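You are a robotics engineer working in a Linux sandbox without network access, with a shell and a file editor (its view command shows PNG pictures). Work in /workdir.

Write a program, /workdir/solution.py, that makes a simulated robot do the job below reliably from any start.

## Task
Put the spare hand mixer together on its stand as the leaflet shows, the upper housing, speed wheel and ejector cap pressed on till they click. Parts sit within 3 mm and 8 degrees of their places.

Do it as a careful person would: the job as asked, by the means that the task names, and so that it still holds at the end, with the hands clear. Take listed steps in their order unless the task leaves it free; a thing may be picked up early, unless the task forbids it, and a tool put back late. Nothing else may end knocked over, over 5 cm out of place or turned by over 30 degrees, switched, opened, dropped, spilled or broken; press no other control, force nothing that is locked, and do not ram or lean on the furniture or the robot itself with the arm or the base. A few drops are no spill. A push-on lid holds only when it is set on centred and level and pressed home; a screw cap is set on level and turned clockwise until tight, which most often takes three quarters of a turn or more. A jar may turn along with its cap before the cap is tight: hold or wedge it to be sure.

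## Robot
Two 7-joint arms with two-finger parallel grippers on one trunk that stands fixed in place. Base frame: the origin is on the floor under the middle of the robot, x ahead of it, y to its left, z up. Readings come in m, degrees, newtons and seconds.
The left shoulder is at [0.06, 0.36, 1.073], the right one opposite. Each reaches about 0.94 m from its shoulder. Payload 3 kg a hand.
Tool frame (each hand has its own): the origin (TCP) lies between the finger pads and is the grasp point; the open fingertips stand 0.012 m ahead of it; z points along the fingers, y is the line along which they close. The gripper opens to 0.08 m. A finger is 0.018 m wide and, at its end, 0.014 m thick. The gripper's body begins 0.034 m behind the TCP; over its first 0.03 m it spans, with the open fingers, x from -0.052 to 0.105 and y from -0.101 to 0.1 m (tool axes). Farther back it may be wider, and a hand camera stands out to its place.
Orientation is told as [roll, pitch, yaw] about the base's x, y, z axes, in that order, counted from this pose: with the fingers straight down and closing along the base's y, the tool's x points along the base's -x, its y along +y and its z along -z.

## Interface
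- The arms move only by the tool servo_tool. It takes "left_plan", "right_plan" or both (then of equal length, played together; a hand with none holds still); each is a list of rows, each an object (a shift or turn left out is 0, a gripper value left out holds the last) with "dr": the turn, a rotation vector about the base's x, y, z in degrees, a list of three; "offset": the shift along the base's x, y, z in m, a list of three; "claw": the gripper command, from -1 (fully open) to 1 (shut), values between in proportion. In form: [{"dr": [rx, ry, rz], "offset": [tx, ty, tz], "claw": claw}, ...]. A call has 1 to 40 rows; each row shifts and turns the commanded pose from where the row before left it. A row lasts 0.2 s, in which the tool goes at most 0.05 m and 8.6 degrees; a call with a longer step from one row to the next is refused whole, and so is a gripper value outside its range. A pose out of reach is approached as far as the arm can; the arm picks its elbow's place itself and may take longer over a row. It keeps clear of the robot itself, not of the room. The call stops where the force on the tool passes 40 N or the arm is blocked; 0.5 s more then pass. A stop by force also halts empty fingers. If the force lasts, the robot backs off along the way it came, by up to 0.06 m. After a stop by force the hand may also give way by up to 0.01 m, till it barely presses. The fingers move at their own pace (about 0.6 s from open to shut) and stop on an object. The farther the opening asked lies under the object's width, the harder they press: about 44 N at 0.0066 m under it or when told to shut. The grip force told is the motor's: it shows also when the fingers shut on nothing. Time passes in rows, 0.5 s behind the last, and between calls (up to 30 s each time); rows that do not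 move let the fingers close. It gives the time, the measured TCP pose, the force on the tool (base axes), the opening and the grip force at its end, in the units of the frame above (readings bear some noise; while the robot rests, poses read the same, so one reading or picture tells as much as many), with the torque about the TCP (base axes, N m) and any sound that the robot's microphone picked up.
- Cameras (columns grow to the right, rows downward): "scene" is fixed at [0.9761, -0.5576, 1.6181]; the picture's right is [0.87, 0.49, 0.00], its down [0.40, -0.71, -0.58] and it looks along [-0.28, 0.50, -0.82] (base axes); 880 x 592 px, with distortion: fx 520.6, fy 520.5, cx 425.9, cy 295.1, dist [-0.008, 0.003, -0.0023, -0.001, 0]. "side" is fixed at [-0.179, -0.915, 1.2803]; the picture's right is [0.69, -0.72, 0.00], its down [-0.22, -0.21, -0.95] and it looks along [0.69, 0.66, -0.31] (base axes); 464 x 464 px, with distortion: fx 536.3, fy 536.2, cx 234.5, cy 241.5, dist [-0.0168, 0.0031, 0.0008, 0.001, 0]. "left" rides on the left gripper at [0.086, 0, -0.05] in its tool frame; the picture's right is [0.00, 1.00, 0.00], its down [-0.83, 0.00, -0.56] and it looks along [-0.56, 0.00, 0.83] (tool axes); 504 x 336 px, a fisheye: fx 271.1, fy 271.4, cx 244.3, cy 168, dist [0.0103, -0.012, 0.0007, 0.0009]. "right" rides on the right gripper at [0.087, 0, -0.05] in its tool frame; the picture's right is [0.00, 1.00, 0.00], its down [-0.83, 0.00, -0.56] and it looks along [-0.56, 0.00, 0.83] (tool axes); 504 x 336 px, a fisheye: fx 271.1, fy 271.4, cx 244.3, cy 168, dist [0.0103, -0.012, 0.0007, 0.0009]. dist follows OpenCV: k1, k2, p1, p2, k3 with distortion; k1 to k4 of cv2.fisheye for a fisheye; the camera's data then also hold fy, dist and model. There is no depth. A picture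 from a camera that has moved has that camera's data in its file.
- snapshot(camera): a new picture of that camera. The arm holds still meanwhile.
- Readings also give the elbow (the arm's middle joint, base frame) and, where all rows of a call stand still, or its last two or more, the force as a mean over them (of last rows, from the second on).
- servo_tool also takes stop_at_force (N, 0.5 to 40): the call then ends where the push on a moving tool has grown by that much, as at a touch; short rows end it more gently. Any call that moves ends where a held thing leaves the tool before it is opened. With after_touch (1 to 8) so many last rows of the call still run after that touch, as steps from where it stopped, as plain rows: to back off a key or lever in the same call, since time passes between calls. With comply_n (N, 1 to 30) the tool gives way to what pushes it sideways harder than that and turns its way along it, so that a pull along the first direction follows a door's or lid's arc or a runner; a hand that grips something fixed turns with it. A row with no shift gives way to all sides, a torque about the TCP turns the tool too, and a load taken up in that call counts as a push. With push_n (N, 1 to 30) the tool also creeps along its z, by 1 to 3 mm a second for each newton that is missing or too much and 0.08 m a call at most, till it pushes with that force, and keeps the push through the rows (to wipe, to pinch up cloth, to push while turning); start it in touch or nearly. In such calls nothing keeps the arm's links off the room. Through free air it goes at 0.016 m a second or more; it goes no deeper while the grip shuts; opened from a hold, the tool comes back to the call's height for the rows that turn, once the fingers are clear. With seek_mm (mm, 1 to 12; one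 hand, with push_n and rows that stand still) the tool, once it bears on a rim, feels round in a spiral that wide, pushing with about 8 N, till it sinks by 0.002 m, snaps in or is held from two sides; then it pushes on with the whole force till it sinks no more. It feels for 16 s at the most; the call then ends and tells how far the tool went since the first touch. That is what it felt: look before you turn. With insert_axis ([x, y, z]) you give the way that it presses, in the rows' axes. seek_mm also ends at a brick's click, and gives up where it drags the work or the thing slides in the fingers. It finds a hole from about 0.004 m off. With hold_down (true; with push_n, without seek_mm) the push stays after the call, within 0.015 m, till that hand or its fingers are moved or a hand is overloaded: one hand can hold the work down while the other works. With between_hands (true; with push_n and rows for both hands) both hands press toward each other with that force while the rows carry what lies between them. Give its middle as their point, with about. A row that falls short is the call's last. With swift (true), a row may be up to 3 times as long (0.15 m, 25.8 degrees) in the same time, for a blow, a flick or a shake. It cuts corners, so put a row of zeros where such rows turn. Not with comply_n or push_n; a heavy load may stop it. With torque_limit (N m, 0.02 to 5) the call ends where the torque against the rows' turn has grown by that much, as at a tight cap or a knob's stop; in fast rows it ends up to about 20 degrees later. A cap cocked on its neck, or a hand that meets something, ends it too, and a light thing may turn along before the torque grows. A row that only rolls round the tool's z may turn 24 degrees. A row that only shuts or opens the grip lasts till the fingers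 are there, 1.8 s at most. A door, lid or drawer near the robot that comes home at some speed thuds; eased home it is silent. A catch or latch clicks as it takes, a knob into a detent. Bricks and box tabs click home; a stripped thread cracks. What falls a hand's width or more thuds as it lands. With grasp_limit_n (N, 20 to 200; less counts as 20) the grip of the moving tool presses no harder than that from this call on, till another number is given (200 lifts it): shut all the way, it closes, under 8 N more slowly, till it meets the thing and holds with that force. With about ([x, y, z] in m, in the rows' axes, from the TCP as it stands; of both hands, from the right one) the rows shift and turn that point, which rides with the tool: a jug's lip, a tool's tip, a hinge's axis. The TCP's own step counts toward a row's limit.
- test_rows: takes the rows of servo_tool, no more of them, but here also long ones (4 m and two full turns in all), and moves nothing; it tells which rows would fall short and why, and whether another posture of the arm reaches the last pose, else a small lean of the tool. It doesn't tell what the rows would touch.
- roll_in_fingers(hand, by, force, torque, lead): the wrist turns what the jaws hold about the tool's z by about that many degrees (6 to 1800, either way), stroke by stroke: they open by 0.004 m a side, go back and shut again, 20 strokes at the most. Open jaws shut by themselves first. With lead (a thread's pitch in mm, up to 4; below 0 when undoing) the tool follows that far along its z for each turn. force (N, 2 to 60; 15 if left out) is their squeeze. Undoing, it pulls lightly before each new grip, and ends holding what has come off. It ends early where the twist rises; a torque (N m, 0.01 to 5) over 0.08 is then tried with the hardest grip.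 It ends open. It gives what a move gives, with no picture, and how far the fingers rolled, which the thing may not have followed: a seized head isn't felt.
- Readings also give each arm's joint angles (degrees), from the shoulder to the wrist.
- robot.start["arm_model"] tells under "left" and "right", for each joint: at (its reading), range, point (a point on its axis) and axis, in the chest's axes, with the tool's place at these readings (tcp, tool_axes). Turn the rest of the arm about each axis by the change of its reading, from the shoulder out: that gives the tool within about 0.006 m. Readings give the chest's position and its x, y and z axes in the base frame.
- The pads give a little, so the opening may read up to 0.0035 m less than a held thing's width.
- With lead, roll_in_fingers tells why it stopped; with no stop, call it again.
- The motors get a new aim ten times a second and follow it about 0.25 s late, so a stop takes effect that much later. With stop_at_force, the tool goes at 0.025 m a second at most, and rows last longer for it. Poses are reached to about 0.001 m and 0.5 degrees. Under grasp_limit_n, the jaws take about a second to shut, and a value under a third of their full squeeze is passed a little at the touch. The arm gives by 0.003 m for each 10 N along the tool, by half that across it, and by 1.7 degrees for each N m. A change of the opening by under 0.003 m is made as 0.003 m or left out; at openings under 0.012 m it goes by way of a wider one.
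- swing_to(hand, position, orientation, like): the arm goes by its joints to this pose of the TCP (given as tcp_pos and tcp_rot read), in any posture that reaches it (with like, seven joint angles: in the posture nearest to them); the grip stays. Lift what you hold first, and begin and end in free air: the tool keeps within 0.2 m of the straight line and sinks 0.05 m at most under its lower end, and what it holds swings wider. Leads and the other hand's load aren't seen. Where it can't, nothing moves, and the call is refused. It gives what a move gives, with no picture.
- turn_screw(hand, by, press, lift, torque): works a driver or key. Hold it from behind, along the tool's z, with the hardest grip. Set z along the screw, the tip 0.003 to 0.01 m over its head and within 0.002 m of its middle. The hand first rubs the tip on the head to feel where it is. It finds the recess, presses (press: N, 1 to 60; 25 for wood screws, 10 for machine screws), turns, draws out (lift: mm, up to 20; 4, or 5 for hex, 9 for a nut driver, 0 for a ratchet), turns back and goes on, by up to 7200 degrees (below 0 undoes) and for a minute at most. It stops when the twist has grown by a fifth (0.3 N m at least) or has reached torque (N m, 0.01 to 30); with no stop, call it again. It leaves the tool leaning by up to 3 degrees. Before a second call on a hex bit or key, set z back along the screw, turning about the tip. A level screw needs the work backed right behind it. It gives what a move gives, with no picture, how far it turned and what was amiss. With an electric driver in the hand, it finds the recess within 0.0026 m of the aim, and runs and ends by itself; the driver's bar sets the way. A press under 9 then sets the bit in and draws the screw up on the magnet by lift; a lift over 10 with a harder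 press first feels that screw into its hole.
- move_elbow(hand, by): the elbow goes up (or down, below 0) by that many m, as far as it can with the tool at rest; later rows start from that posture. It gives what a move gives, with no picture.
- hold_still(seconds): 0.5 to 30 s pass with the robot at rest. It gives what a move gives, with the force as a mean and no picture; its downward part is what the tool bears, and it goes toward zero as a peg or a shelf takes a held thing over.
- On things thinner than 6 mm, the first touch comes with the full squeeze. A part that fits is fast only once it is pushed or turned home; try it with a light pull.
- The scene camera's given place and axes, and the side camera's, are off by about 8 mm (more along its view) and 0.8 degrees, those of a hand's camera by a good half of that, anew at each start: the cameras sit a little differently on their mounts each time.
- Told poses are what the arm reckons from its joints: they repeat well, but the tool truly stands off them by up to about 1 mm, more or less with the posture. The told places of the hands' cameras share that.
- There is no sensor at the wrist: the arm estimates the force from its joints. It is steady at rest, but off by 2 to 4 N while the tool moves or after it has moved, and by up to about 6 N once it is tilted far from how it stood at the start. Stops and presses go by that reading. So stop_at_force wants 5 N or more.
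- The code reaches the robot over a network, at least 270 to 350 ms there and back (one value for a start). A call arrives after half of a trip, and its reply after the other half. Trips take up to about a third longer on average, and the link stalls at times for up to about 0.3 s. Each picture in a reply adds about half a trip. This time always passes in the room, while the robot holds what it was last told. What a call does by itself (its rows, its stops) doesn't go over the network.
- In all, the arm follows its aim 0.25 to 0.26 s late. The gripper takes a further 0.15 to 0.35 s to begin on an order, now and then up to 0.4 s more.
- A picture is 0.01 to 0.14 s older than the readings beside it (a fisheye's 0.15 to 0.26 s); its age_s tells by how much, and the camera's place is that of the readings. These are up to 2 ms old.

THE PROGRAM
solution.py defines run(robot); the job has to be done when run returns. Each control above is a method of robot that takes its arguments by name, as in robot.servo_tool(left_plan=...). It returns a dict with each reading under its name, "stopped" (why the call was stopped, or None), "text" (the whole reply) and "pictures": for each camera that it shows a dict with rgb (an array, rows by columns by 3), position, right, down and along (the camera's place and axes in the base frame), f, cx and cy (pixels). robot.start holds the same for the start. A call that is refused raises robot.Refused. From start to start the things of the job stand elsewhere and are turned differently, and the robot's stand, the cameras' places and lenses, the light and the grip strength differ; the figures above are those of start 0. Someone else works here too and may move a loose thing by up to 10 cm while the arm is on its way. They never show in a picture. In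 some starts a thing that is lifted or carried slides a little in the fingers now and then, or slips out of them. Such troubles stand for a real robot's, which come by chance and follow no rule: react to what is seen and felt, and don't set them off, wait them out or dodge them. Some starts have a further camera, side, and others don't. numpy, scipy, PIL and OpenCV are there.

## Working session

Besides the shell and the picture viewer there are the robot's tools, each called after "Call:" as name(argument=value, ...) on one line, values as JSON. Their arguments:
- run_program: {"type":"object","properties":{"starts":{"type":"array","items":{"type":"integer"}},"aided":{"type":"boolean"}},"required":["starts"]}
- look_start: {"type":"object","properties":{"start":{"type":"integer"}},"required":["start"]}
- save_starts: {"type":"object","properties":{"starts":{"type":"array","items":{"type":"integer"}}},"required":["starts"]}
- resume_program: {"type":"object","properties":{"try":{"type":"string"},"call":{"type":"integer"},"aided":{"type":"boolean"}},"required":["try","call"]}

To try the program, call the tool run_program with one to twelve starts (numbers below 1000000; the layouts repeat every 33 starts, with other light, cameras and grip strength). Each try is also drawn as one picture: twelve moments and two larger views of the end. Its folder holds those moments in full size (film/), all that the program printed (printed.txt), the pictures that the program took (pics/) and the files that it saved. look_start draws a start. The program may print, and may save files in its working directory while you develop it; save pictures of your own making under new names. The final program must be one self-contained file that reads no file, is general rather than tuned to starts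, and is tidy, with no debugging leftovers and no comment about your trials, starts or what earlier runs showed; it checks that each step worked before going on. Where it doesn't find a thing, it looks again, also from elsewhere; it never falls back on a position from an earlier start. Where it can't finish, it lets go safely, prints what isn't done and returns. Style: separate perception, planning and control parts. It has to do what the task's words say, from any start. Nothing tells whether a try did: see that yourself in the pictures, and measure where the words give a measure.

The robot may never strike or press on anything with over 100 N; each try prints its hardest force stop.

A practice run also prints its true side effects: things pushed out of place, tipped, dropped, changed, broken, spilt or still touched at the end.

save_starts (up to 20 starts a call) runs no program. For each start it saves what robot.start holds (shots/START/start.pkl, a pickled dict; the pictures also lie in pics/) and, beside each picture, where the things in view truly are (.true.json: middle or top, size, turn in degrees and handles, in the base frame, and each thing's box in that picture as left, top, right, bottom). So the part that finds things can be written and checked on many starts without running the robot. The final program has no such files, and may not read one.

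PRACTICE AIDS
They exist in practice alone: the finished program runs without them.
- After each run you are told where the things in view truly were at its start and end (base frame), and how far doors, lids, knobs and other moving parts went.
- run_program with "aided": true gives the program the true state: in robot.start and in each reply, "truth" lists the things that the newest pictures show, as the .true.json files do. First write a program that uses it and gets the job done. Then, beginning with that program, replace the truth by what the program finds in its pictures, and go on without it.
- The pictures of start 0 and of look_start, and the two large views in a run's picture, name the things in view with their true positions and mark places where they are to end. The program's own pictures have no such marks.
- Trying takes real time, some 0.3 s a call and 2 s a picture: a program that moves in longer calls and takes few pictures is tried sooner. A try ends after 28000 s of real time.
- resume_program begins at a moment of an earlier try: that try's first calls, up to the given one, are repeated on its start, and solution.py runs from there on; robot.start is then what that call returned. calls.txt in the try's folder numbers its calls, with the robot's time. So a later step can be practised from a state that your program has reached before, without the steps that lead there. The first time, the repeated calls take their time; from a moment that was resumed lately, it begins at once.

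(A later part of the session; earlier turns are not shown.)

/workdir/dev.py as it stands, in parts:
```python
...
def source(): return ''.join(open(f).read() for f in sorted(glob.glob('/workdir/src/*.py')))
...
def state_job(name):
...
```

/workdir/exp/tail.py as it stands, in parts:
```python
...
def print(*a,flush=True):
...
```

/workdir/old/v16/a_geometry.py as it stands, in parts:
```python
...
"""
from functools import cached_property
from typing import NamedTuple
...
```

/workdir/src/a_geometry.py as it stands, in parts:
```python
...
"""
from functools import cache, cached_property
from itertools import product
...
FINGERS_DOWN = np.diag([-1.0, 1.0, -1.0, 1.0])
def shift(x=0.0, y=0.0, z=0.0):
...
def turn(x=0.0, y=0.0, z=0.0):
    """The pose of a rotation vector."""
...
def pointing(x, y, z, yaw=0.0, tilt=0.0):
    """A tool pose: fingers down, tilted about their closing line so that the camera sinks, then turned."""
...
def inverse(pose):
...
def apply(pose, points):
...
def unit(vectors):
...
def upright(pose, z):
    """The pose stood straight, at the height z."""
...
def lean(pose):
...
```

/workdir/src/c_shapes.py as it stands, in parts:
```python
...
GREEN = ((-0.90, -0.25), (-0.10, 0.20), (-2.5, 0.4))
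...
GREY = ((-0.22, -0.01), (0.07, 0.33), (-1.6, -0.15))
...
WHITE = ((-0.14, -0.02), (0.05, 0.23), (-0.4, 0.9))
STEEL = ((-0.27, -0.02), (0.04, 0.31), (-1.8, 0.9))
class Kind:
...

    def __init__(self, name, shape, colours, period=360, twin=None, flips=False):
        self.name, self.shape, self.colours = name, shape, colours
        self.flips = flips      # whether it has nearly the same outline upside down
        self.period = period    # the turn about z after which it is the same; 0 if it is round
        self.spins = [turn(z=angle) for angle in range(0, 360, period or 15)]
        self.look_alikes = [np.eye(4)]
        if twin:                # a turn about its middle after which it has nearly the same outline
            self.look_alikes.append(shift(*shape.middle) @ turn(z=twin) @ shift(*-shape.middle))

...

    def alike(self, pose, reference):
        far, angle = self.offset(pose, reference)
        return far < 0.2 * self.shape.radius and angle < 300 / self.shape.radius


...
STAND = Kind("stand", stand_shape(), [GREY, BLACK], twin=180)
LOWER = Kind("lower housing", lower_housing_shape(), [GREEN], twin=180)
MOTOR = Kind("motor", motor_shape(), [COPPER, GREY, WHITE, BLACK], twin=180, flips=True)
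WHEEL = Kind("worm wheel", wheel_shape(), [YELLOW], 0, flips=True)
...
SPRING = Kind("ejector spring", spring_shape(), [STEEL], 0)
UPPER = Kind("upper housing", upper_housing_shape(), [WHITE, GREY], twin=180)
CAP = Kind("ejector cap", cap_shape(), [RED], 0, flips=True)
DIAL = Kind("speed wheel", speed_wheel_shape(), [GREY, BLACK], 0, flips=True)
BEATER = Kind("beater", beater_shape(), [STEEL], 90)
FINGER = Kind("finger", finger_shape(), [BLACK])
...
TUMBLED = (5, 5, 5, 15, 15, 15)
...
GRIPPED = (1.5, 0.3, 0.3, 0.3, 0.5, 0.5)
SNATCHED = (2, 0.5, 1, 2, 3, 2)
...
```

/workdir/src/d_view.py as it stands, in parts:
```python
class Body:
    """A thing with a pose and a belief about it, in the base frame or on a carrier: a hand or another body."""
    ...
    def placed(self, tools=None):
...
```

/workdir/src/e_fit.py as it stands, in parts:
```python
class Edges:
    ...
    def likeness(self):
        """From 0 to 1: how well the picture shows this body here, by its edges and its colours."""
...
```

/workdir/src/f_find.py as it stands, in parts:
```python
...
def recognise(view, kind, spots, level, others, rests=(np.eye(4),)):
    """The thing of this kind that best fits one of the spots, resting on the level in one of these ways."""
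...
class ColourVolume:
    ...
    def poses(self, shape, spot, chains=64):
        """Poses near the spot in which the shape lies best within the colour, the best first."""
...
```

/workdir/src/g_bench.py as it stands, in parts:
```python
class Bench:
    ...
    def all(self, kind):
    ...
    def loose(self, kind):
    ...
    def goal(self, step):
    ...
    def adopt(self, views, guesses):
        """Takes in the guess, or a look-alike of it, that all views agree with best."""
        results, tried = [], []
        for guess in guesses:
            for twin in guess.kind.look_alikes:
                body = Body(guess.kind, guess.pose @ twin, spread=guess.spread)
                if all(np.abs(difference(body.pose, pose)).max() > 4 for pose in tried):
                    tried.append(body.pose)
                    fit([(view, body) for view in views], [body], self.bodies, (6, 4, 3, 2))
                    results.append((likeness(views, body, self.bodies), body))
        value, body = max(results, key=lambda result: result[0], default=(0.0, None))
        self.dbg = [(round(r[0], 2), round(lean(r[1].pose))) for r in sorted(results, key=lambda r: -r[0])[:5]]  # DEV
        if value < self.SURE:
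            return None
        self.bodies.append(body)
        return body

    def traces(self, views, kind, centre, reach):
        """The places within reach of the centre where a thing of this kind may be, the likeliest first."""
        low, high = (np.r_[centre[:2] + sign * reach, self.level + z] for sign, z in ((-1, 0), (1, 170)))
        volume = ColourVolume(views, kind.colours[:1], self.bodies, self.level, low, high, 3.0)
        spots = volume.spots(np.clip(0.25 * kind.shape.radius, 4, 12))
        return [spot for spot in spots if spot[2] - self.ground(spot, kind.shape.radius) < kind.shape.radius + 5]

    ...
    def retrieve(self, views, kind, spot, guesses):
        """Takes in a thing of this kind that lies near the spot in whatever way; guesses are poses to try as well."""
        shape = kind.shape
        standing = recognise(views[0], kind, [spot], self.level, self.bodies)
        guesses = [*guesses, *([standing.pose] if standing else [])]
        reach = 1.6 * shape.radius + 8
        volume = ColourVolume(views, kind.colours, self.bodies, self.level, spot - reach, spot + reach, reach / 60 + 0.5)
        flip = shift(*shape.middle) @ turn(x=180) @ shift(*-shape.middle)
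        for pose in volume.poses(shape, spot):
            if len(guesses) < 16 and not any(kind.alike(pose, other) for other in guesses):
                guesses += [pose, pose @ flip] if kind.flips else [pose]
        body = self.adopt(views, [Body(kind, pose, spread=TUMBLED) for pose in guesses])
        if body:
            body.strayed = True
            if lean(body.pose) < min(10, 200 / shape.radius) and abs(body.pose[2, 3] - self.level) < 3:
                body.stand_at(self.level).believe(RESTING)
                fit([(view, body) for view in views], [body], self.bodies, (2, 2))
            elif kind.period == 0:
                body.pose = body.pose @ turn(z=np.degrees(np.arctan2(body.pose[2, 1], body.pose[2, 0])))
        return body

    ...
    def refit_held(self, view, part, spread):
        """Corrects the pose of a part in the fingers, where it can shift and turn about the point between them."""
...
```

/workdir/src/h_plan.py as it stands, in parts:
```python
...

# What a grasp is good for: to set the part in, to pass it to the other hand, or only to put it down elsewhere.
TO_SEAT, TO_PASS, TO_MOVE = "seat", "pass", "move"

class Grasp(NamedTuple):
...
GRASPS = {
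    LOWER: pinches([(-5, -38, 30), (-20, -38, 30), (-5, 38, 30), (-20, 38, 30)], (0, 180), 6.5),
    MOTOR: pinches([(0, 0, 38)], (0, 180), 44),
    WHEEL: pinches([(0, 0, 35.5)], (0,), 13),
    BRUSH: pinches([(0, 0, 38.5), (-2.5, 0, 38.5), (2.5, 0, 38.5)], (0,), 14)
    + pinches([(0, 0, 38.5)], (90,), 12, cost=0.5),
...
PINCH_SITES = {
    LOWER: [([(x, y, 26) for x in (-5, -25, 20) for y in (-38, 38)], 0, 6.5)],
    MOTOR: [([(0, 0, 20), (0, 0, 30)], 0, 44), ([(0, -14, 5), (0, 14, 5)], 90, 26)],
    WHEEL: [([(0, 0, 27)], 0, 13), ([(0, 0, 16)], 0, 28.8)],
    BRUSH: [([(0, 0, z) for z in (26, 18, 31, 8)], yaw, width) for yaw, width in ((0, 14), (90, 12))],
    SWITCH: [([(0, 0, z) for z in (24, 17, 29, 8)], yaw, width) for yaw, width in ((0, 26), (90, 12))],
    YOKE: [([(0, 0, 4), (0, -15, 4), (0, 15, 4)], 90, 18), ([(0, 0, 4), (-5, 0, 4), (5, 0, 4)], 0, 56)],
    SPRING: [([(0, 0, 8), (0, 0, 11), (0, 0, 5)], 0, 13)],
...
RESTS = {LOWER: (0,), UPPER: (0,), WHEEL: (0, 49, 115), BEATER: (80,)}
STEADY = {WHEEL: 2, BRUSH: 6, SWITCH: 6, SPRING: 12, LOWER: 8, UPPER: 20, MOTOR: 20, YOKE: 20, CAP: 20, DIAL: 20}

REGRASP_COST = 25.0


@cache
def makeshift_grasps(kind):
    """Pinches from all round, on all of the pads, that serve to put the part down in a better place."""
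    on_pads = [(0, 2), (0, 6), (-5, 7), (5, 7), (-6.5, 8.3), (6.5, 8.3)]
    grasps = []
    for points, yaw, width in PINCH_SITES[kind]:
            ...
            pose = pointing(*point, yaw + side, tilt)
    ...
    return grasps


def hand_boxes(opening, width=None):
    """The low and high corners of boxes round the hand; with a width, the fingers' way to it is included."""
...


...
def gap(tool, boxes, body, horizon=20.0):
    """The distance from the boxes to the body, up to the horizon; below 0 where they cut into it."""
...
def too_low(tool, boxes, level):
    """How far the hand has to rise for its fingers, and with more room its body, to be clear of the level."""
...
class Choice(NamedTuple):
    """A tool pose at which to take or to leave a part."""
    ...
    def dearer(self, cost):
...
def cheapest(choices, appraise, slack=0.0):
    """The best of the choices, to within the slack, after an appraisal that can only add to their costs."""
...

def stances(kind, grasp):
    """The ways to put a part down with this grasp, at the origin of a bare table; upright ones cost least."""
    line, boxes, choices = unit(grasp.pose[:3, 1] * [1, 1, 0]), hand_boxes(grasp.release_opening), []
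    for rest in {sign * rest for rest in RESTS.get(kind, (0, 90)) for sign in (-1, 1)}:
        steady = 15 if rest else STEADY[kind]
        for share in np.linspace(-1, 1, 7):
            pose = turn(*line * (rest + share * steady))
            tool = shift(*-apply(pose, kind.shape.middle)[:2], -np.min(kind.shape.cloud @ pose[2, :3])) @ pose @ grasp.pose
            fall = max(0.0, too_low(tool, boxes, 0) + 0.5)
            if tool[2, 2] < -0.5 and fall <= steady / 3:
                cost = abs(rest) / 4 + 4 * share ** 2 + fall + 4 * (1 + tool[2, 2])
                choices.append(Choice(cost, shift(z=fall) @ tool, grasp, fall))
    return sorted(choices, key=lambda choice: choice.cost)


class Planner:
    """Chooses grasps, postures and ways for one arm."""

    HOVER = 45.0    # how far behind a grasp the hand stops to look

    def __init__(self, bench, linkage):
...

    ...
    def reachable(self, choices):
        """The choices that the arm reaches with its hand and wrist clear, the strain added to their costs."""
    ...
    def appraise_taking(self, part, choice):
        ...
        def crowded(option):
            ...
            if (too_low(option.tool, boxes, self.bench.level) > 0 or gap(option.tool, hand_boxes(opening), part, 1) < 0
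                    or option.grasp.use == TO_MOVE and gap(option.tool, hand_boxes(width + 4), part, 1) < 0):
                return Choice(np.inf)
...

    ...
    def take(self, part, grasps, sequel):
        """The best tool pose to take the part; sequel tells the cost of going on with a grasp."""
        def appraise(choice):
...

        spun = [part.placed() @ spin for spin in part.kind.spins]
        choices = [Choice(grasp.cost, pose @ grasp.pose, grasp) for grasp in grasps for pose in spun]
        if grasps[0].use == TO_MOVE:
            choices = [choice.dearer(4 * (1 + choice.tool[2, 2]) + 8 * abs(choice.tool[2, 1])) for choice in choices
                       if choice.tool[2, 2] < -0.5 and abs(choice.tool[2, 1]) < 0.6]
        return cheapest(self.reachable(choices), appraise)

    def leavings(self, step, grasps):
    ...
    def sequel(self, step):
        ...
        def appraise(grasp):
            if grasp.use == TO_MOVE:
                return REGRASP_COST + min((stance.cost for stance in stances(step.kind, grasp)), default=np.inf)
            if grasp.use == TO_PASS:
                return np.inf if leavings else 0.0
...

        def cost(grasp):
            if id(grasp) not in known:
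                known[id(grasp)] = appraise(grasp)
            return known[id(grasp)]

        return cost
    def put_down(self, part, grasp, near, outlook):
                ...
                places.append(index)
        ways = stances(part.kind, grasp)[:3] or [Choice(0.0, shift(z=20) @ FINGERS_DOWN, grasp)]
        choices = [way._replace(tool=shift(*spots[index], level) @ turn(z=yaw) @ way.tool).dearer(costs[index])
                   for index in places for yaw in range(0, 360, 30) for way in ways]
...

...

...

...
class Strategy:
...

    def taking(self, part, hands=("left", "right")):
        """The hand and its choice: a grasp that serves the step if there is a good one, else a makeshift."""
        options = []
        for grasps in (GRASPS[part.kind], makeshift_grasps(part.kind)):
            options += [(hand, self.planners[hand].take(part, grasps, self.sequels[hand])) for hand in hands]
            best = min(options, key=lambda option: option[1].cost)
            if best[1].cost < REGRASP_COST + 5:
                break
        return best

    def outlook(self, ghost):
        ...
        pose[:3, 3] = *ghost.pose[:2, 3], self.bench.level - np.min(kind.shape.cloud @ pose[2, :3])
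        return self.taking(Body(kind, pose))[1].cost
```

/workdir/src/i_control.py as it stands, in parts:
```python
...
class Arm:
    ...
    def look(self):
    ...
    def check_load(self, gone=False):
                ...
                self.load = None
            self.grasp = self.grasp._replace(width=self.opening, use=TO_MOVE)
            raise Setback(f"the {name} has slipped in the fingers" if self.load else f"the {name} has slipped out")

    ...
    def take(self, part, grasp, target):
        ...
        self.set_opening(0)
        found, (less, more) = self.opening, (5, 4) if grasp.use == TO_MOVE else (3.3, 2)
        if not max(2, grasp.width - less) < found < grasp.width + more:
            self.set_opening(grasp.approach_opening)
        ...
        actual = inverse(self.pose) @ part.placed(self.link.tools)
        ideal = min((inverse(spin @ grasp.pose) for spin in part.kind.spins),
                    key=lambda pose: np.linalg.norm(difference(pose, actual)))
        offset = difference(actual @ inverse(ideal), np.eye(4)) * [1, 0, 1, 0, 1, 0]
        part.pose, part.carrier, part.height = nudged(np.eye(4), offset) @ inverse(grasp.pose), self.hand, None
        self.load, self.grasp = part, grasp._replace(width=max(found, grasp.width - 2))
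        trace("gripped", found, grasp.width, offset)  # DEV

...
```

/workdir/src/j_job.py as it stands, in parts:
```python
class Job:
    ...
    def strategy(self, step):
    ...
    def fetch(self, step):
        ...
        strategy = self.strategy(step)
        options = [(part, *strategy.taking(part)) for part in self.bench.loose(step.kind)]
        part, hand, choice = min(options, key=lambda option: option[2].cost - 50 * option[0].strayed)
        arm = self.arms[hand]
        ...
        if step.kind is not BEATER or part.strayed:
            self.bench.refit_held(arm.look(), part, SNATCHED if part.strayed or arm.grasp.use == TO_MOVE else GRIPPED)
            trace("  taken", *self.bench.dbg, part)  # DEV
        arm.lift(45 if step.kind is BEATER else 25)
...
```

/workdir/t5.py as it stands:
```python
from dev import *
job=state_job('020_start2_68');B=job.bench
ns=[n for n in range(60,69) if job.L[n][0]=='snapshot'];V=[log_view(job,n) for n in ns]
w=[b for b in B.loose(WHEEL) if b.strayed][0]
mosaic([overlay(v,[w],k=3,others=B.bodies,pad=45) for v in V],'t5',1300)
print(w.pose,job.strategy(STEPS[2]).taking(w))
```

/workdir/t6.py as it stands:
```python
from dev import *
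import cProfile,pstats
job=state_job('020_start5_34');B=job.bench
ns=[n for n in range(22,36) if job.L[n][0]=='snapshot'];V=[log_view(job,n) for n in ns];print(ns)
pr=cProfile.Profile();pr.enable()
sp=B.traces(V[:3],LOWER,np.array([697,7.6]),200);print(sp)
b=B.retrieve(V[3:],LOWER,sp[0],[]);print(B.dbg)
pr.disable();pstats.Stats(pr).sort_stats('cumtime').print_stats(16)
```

```bash
cd /workdir; cat > ed.py <<'E'
def sub(f,a,b):
    f='/workdir/src/'+f if '/' not in f else f
    s=open(f).read();assert s.count(a)==1,(f,s.count(a),a);open(f,'w').write(s.replace(a,b))
E
python - <<'E'
from ed import sub
f='g_bench.py'
sub(f,'''                    results.append((likeness(views, body, self.bodies), body))
        value, body = max(results, key=lambda result: result[0], default=(0.0, None))
''','''                    results.append((likeness(views, body, self.bodies) * (1 if self.bears(body) else 0.6), body))
        value, body = max(results, key=lambda result: result[0] * result[1].kind.odds(result[1].pose), default=(0.0, None))
''')
sub(f,'''    def traces(self''','''    def bears(self, body):
        """Tells whether the body rests on the table or on something else, rather than floats or sinks in."""
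        points = apply(body.pose, body.kind.shape.cloud)
        height = points[:, 2].min() - self.level
        return abs(height) < 3 or height > 0 and KDTree(self.cloud()).query(points)[0].min() < 6.5

    def traces(self''')
sub(f,'spots = volume.spots(np.clip(0.25 * kind.shape.radius, 4, 12))','spots = volume.spots(12 if kind is BEATER else max(4, 0.28 * kind.shape.radius))')
sub(f,'''        shape = kind.shape
        standing = recognise(views[0], kind, [spot], self.level, self.bodies)
        guesses = [*guesses, *([standing.pose] if standing else [])]
        reach = 1.6 * shape.radius + 8
''','''        shape, reach = kind.shape, 1.6 * kind.shape.radius + 8
''')
sub(f,'''        flip = shift(*shape.middle) @ turn(x=180) @ shift(*-shape.middle)
        for pose in volume.poses(shape, spot):
''','''        poses = volume.poses(shape, spot)
        spots = [spot, *(apply(pose, shape.middle) for pose in poses[:1])]
        standing = recognise(views[0], kind, spots, self.level, self.bodies)
        guesses = [*guesses, *([standing.pose] if standing else [])]
        flip = shift(*shape.middle) @ turn(x=180) @ shift(*-shape.middle)
        for pose in poses:
''')
f='c_shapes.py'
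sub(f,'''twin=None, flips=False):''','''twin=None, flips=False, topples=0.92):''')
sub(f,'''        self.period = period ''','''        self.topples = topples  # how readily it comes to lie on its side, from 0 to 1
        self.period = period ''')
sub(f,'''    def alike(self''','''    def odds(self, pose):
        """How likely the thing is to rest at this lean, against standing upright."""
        return self.topples ** (lean(pose) / 90)

    def alike(self''')
sub(f,'[GREEN], twin=180)','[GREEN], twin=180, topples=0.6)')
sub(f,'BLACK], twin=180, flips=True)','BLACK], twin=180, flips=True, topples=0.85)')
sub(f,'[WHITE, GREY], twin=180)','[WHITE, GREY], twin=180, topples=0.8)')
sub(f,'[STEEL], 90)','[STEEL], 90, topples=1)')
f='h_plan.py'
sub(f,"WHEEL: [([(0, 0, 27)], 0, 13), ([(0, 0, 16)], 0, 28.8)],","WHEEL: [([(0, 0, 27)], 0, 13), ([(0, 0, 16)], 0, 28.8), ([(0, 0, 38), (0, 0, 4)], 0, 8)],")
sub(f,"YOKE: [([(0, 0, 4), (0, -15, 4), (0, 15, 4)], 90, 18), ([(0, 0, 4), (-5, 0, 4), (5, 0, 4)], 0, 56)],","""YOKE: [([(0, y, 4) for y in (0, -12, 12, -23, 23)], 90, 18), ([(0, 0, 4), (-5, 0, 4), (5, 0, 4)], 0, 56),
           ([(0, 0, 18)], 0, 6.9)],""")
s=open('src/'+f).read();a=s.index('@cache\ndef makeshift');b=s.index('def hand_boxes')
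s=s[:a]+'''def square_grasps(part):
    """Pinches from all round, on all of the pads, that serve to put the part down in a better way."""
    grasps, spun = [], np.array([part.placed() @ spin for spin in part.kind.spins])
    for points, yaw, width in PINCH_SITES[part.kind]:
        for point, side, tilt in product(points, (0, 180) if part.kind.period == 360 else (0,), range(0, 360, 8)):
            pose = pointing(*point, yaw + side, tilt)
            if np.any((spun @ pose)[:, 2, 2] < -0.5):
                grasps += [Grasp(pose @ shift(-x, 0, -z), width, 0.5 * (point != points[0]) + cost, TO_MOVE)
                           for x, z, cost in ON_PADS]
    return grasps


def skew_grasps(part):
    """Pinches that do not lie square on the part, to get it out of a corner or from the end of the reach."""
    kind, grasps, back = part.kind, [], inverse(part.placed())
    for yaw, tilt, roll in product(range(0, 360, 15), (0, -15, 15, -30, 30), (0, -10, 10, -20, 20)):
        hand = back @ pointing(0, 0, 0, yaw, tilt) @ turn(x=roll)
        for points, line, width in PINCH_SITES[kind]:
            across = max(abs(hand[:3, 1] @ (spin @ turn(z=line))[:3, 1]) for spin in kind.spins)
            skew = np.degrees(np.arccos(min(across, 1)))
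            for point, (x, z, cost) in product(points if skew < 42 else (), ON_PADS[1:4]):
                hand[:3, 3] = point
                pose = hand @ shift(-x, 0, -z)
                cloud = apply(inverse(pose), kind.shape.cloud)
                between = cloud[(np.abs(cloud[:, 0]) < 9) & (np.abs(cloud[:, 2] - 3) < 9) & (np.abs(cloud[:, 1]) < width + 8), 1]
                if len(between) and abs(between.max() + between.min()) < 6 and np.ptp(between) < 70:
                    grasps.append(Grasp(pose, max(width, np.ptp(between)), cost + 4 + skew / 2, TO_FREE))
    return grasps


'''+s[b:]
open('src/'+f,'w').write(s)
sub(f,'''REGRASP_COST = 25.0
''','''ON_PADS = [(x, z, (x * x + z * z) / 25) for x, z in ((0, 2), (0, 6), (-5, 7), (5, 7), (-6.5, 8.3), (6.5, 8.3))]
REGRASP_COST = 25.0
''')
sub(f,'''# What a grasp is good for: to set the part in, to pass it to the other hand, or only to put it down elsewhere.
TO_SEAT, TO_PASS, TO_MOVE = "seat", "pass", "move"''','''# What a grasp is good for: to set the part in, to pass it to the other hand, to put it down in a
# better way, or just to get it away from where it is.
TO_SEAT, TO_PASS, TO_MOVE, TO_FREE = "seat", "pass", "move", "free"''')
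s=open('src/'+f).read();a=s.index('def stances');b=s.index('class Planner')
s=s[:a]+'''def stances(kind, grasp):
    """The ways to put a part down with this grasp, at the origin of a bare table; upright ones cost least."""
    def lowered(pose, cost):
        tool = shift(*-apply(pose, kind.shape.middle)[:2], -np.min(kind.shape.cloud @ pose[2, :3])) @ pose @ grasp.pose
        fall = max(0.0, too_low(tool, boxes, 0) + 0.5)
        return Choice(cost + fall + 4 * (1 + tool[2, 2]), shift(z=fall) @ tool, grasp, fall)

    line, boxes, choices = unit(grasp.pose[:3, 1] * [1, 1, 0]), hand_boxes(grasp.release_opening), []
    for rest in {sign * rest for rest in RESTS.get(kind, (0, 90)) for sign in (-1, 1)}:
        steady = 15 if rest else STEADY[kind]
        for share in np.linspace(-1, 1, 7):
            choice = lowered(turn(*line * (rest + share * steady)), abs(rest) / 4 + 4 * share ** 2)
            if choice.tool[2, 2] < -0.5 and choice.fall <= steady / 3:
                choices.append(choice)
    anyhow = FINGERS_DOWN @ inverse(grasp.pose)
    anyhow[:3, 3] = 0
    return sorted([*choices, lowered(anyhow, 40)], key=lambda choice: choice.cost)


'''+s[b:]
open('src/'+f,'w').write(s)
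sub(f,'''        spun = [part.placed() @ spin for spin in part.kind.spins]
        choices = [Choice(grasp.cost, pose @ grasp.pose, grasp) for grasp in grasps for pose in spun]
        if grasps[0].use == TO_MOVE:
            choices = [choice.dearer(4 * (1 + choice.tool[2, 2]) + 8 * abs(choice.tool[2, 1])) for choice in choices
                       if choice.tool[2, 2] < -0.5 and abs(choice.tool[2, 1]) < 0.6]
        return cheapest(self.reachable(choices), appraise)
''','''        choices, spun = [], [part.placed() @ spin for spin in part.kind.spins]
        for grasp in grasps:
            for tool in (pose @ grasp.pose for pose in spun[:1 if grasp.use == TO_FREE else None]):
                if grasp.use in (TO_SEAT, TO_PASS):
                    choices.append(Choice(grasp.cost, tool, grasp))
                elif tool[2, 2] < -0.5 and abs(tool[2, 1]) < 0.6:
                    choices.append(Choice(REGRASP_COST + grasp.cost + 4 * (1 + tool[2, 2]) + 8 * abs(tool[2, 1]), tool, grasp))
        return cheapest(self.reachable(choices), appraise, 0.5)
''')
sub(f,'''            if grasp.use == TO_MOVE:
                return REGRASP_COST + min((stance.cost for stance in stances(step.kind, grasp)), default=np.inf)
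''','''            if grasp.use in (TO_MOVE, TO_FREE):
                return stances(step.kind, grasp)[0].cost
''')
sub(f,'''            if id(grasp) not in known:
                known[id(grasp)] = appraise(grasp)
            return known[id(grasp)]
''','''            key = grasp.use, grasp.pose.tobytes()
            if key not in known:
                known[key] = appraise(grasp)
            return known[key]
''')
sub(f,'''        ways = stances(part.kind, grasp)[:3] or [Choice(0.0, shift(z=20) @ FINGERS_DOWN, grasp)]
''','''        ways = stances(part.kind, grasp)[:3]
''')
sub(f,'''or option.grasp.use == TO_MOVE and gap''','''or option.grasp.use in (TO_MOVE, TO_FREE) and gap''')
sub(f,'''        for grasps in (GRASPS[part.kind], makeshift_grasps(part.kind)):
            options += [(hand, self.planners[hand].take(part, grasps, self.sequels[hand])) for hand in hands]
            best = min(options, key=lambda option: option[1].cost)
            if best[1].cost < REGRASP_COST + 5:
                break
''','''        for source, good_enough in ((lambda part: GRASPS[part.kind], 30), (square_grasps, 75), (skew_grasps, 0))[:tiers]:
            grasps = source(part)
            options += [(hand, planner.take(part, grasps, self.sequels[hand])) for hand, planner in self.planners.items()]
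            best = min(options, key=lambda option: option[1].cost)
            if best[1].cost < good_enough:
                break
''')
sub(f,'def taking(self, part, hands=("left", "right")):','def taking(self, part, tiers=3):')
sub(f,'return self.taking(Body(kind, pose))[1].cost','return self.taking(Body(kind, pose), 2 if rest else 1)[1].cost')
sub('a_geometry.py','import cache, cached_property','import cached_property')
f='i_control.py'
sub(f,'''        found, (less, more) = self.opening, (5, 4) if grasp.use == TO_MOVE else (3.3, 2)
''','''        found, (less, more) = self.opening, {TO_MOVE: (5, 4), TO_FREE: (80, 6)}.get(grasp.use, (3.3, 2))
''')
sub(f,'''        ideal = min((inverse(spin @ grasp.pose) for spin in part.kind.spins),
''','''        ideal = min((inverse(spin @ grasp.pose) for spin in part.kind.spins[:1 if grasp.use == TO_FREE else None]),
''')
sub(f,'grasp._replace(width=max(found, grasp.width - 2))','grasp._replace(width=found)')
sub(f,'use=TO_MOVE)','use=TO_FREE)')
f='j_job.py'
sub(f,'''        options = [(part, *strategy.taking(part)) for part in self.bench.loose(step.kind)]
''','''        parts = self.bench.loose(step.kind)
        in_the_way = [part for part in parts if np.linalg.norm((part.placed() - self.bench.goal(step))[:2, 3]) < 60]
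        options = [(part, *strategy.taking(part)) for part in in_the_way or parts]
''')
sub(f,'''            self.bench.refit_held(arm.look(), part, SNATCHED if part.strayed or arm.grasp.use == TO_MOVE else GRIPPED)
''','''            spread = TUMBLED if arm.grasp.use == TO_FREE else SNATCHED if lean(believed) > 3 else GRIPPED
            self.bench.refit_held(arm.look(), part, spread)
''')
E
export OMP_NUM_THREADS=1 OPENBLAS_NUM_THREADS=1; python t6.py | head -3 | cut -c1-200; sed -i 's/^mosaic.*/t=time.time()/; s/^print.*/print(job.strategy(STEPS[2]).taking(w),time.time()-t)/' t5.py; python t5.py; python p2.py 5 3 2
```

```text
[24, 26, 28, 31, 33, 35]
[array([659. ,  41.6, 779. ])]
[(0.57, 2), (0.52, 1), (0.48, 145), (0.48, 145), (0.37, 176)]
('left', Choice(cost=inf, tool=None, grasp=None, fall=0.0)) 34.44046330451965
5 r0 r4 l4 l1 r4 r4 r6 r0 l3 r40 r0 r0 l0 l0 8s
3 r0 r4 l4 l1 r8 r4 r6 r0 l3 r38 r0 r0 l0 l0 8s
2 l1 r4 l4 l1 r4 r25[brush holder tool[ 0.  0. -1.] spare15.0 put 11 [ 645. -380.] 0s] r6 r0 l3 r2 r0 r0 l1 l0 6s
```

```bash
cd /workdir; export OMP_NUM_THREADS=1 OPENBLAS_NUM_THREADS=1; cat > t5.py <<'E'
from dev import *
job=state_job('020_start2_68');B=job.bench
w=[b for b in B.loose(WHEEL) if b.strayed][0];t=time.time()
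G=skew_grasps(w);print(len(G),time.time()-t);R=[]
low=B.all(LOWER)[0];mot=B.all(MOTOR)[0]
for g in G:
    T=w.pose@g.pose;bx=hand_boxes(g.width+6,g.width)
    R.append((min(gap(T,bx,low,5),gap(T,bx,mot,5),gap(T,hand_boxes(g.width+4),w,5)),gap(T,bx,low,5),gap(T,bx,mot,5),gap(T,hand_boxes(g.width+4),w,5),g.width,g.cost,*T[:3,3],*T[:3,2],*T[:3,1]))
R.sort(reverse=True);print(np.array(R[:10]).round(1),time.time()-t)
print(apply(w.pose,[[0,0,0],[0,0,16],[0,0,27],[0,0,38],[0,0,43.6]]),low.placed()[:3,3])
E
python t5.py
```

```text
3208 0.9617969989776611
[[ -0.5  -0.5   0.6  -0.2  12.8  16.7 766.4 -16.2 798.4   0.3   0.   -0.9   0.9  -0.    0.3]
 [ -0.5  -0.5   0.6  -0.2  12.8  16.7 766.4 -16.2 798.4   0.3   0.   -0.9  -0.9   0.   -0.3]
 [ -0.7  -0.7   0.5  -0.5  14.   17.6 766.4 -17.8 796.9   0.3   0.2  -0.9   0.9  -0.1   0.3]
 [ -0.7  -0.7   0.5  -0.5  14.   17.6 766.4 -17.8 796.9   0.3   0.2  -0.9  -0.9   0.1  -0.3]
 [ -1.1  -1.1   3.4   0.2  12.7  15.4 766.4 -14.4 799.5   0.3  -0.2  -0.9   0.9   0.1   0.3]
 [ -1.1  -1.1   3.4   0.2  12.7  15.4 766.4 -14.4 799.5   0.3  -0.2  -0.9  -0.9  -0.1  -0.3]
 [ -1.3  -1.2  -1.3  -0.1  13.1  14.1 768.2 -18.2 796.9   0.3   0.3  -0.9  -0.9  -0.2  -0.3]
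 [ -1.3  -1.2  -1.3  -0.1  13.1  14.1 768.2 -18.2 796.9   0.3   0.3  -0.9   0.9   0.2   0.3]
 [ -1.4  -1.4  -0.6   0.1  12.   12.8 767.8 -16.7 798.4   0.3   0.1  -0.9  -0.9  -0.2  -0.3]
 [ -1.4  -1.4  -0.6   0.1  12.   12.8 767.8 -16.7 798.4   0.3   0.1  -0.9   0.9   0.2   0.3]] 14.111050367355347
[[790.96 -27.99 765.96]
 [781.62 -20.93 776.87]
 [775.21 -16.08 784.37]
 [768.79 -11.23 791.87]
 [765.52  -8.76 795.69]] [766.04 -90.17 759.89]
```

```bash
cd /workdir && wc -l src/*.py exp/tail.py && cat mk && cat src/a_geometry.py
```

```text
    97 src/a_geometry.py
   158 src/b_mesh.py
   209 src/c_shapes.py
   189 src/d_view.py
   135 src/e_fit.py
   123 src/f_find.py
   166 src/g_bench.py
   472 src/h_plan.py
   185 src/i_control.py
   339 src/j_job.py
    87 exp/tail.py
  2160 total
#!/bin/bash
cd /workdir; (cat src/*.py exp/tail.py; echo "OPT=dict($1)") > solution.py; python -m py_compile solution.py
"""Assembles the spare hand mixer on its stand, in the order of the leaflet.

Lengths are in mm and angles in degrees; poses are 4 x 4 matrices in the robot's base frame.
The file has five parts: geometry, part models, perception, planning and control.
"""
from functools import cached_property
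from itertools import product
from typing import NamedTuple

import cv2
import numpy as np
from numpy.lib.stride_tricks import sliding_window_view
from scipy import ndimage
from scipy.spatial import KDTree
from scipy.spatial.transform import Rotation

# ======================================================================================
# Geometry
# ======================================================================================

UP = np.array([0.0, 0.0, 1.0])
FINGERS_DOWN = np.diag([-1.0, 1.0, -1.0, 1.0])


def shift(x=0.0, y=0.0, z=0.0):
    pose = np.eye(4)
    pose[:3, 3] = x, y, z
    return pose


def turn(x=0.0, y=0.0, z=0.0):
    """The pose of a rotation vector."""
    pose = np.eye(4)
    pose[:3, :3] = Rotation.from_rotvec([x, y, z], degrees=True).as_matrix()
    return pose


def pointing(x, y, z, yaw=0.0, tilt=0.0):
    """A tool pose: fingers down, tilted about their closing line so that the camera sinks, then turned."""
    return shift(x, y, z) @ turn(z=yaw) @ turn(y=-tilt) @ FINGERS_DOWN


def inverse(pose):
    result = np.eye(4)
    result[:3, :3] = pose[:3, :3].T
    result[:3, 3] = -pose[:3, :3].T @ pose[:3, 3]
    return result


def apply(pose, points):
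    return np.asarray(points, float) @ pose[:3, :3].T + pose[:3, 3]


def unit(vectors):
    vectors = np.asarray(vectors, float)
    return vectors / np.maximum(np.linalg.norm(vectors, axis=-1, keepdims=True), 1e-12)


def wrap(angle, period=360.0):
    return (angle + period / 2) % period - period / 2


def rotation_vector(matrix):
    return Rotation.from_matrix(matrix[:3, :3]).as_rotvec(degrees=True)


def heading(pose):
    return np.degrees(np.arctan2(pose[1, 0], pose[0, 0]))


def upright(pose, z):
    """The pose stood straight, at the height z."""
    return shift(*pose[:2, 3], z) @ turn(z=heading(pose))


def angle_between(a, b):
    return np.degrees(np.arccos(np.clip(unit(a) @ unit(b), -1, 1)))


def lean(pose):
    return angle_between(pose[:3, 2], UP)


def distance(a, b):
    return np.linalg.norm(a[:3, 3] - b[:3, 3])


def nudged(pose, step):
    """The pose shifted by step[:3] and turned about its origin by step[3:], in the parent's axes."""
    result = turn(*step[3:]) @ pose
    result[:3, 3] = pose[:3, 3] + step[:3]
    return result


def difference(pose, reference):
    """The step that nudges the reference onto the pose."""
    return np.r_[pose[:3, 3] - reference[:3, 3], rotation_vector(pose[:3, :3] @ reference[:3, :3].T)]
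```

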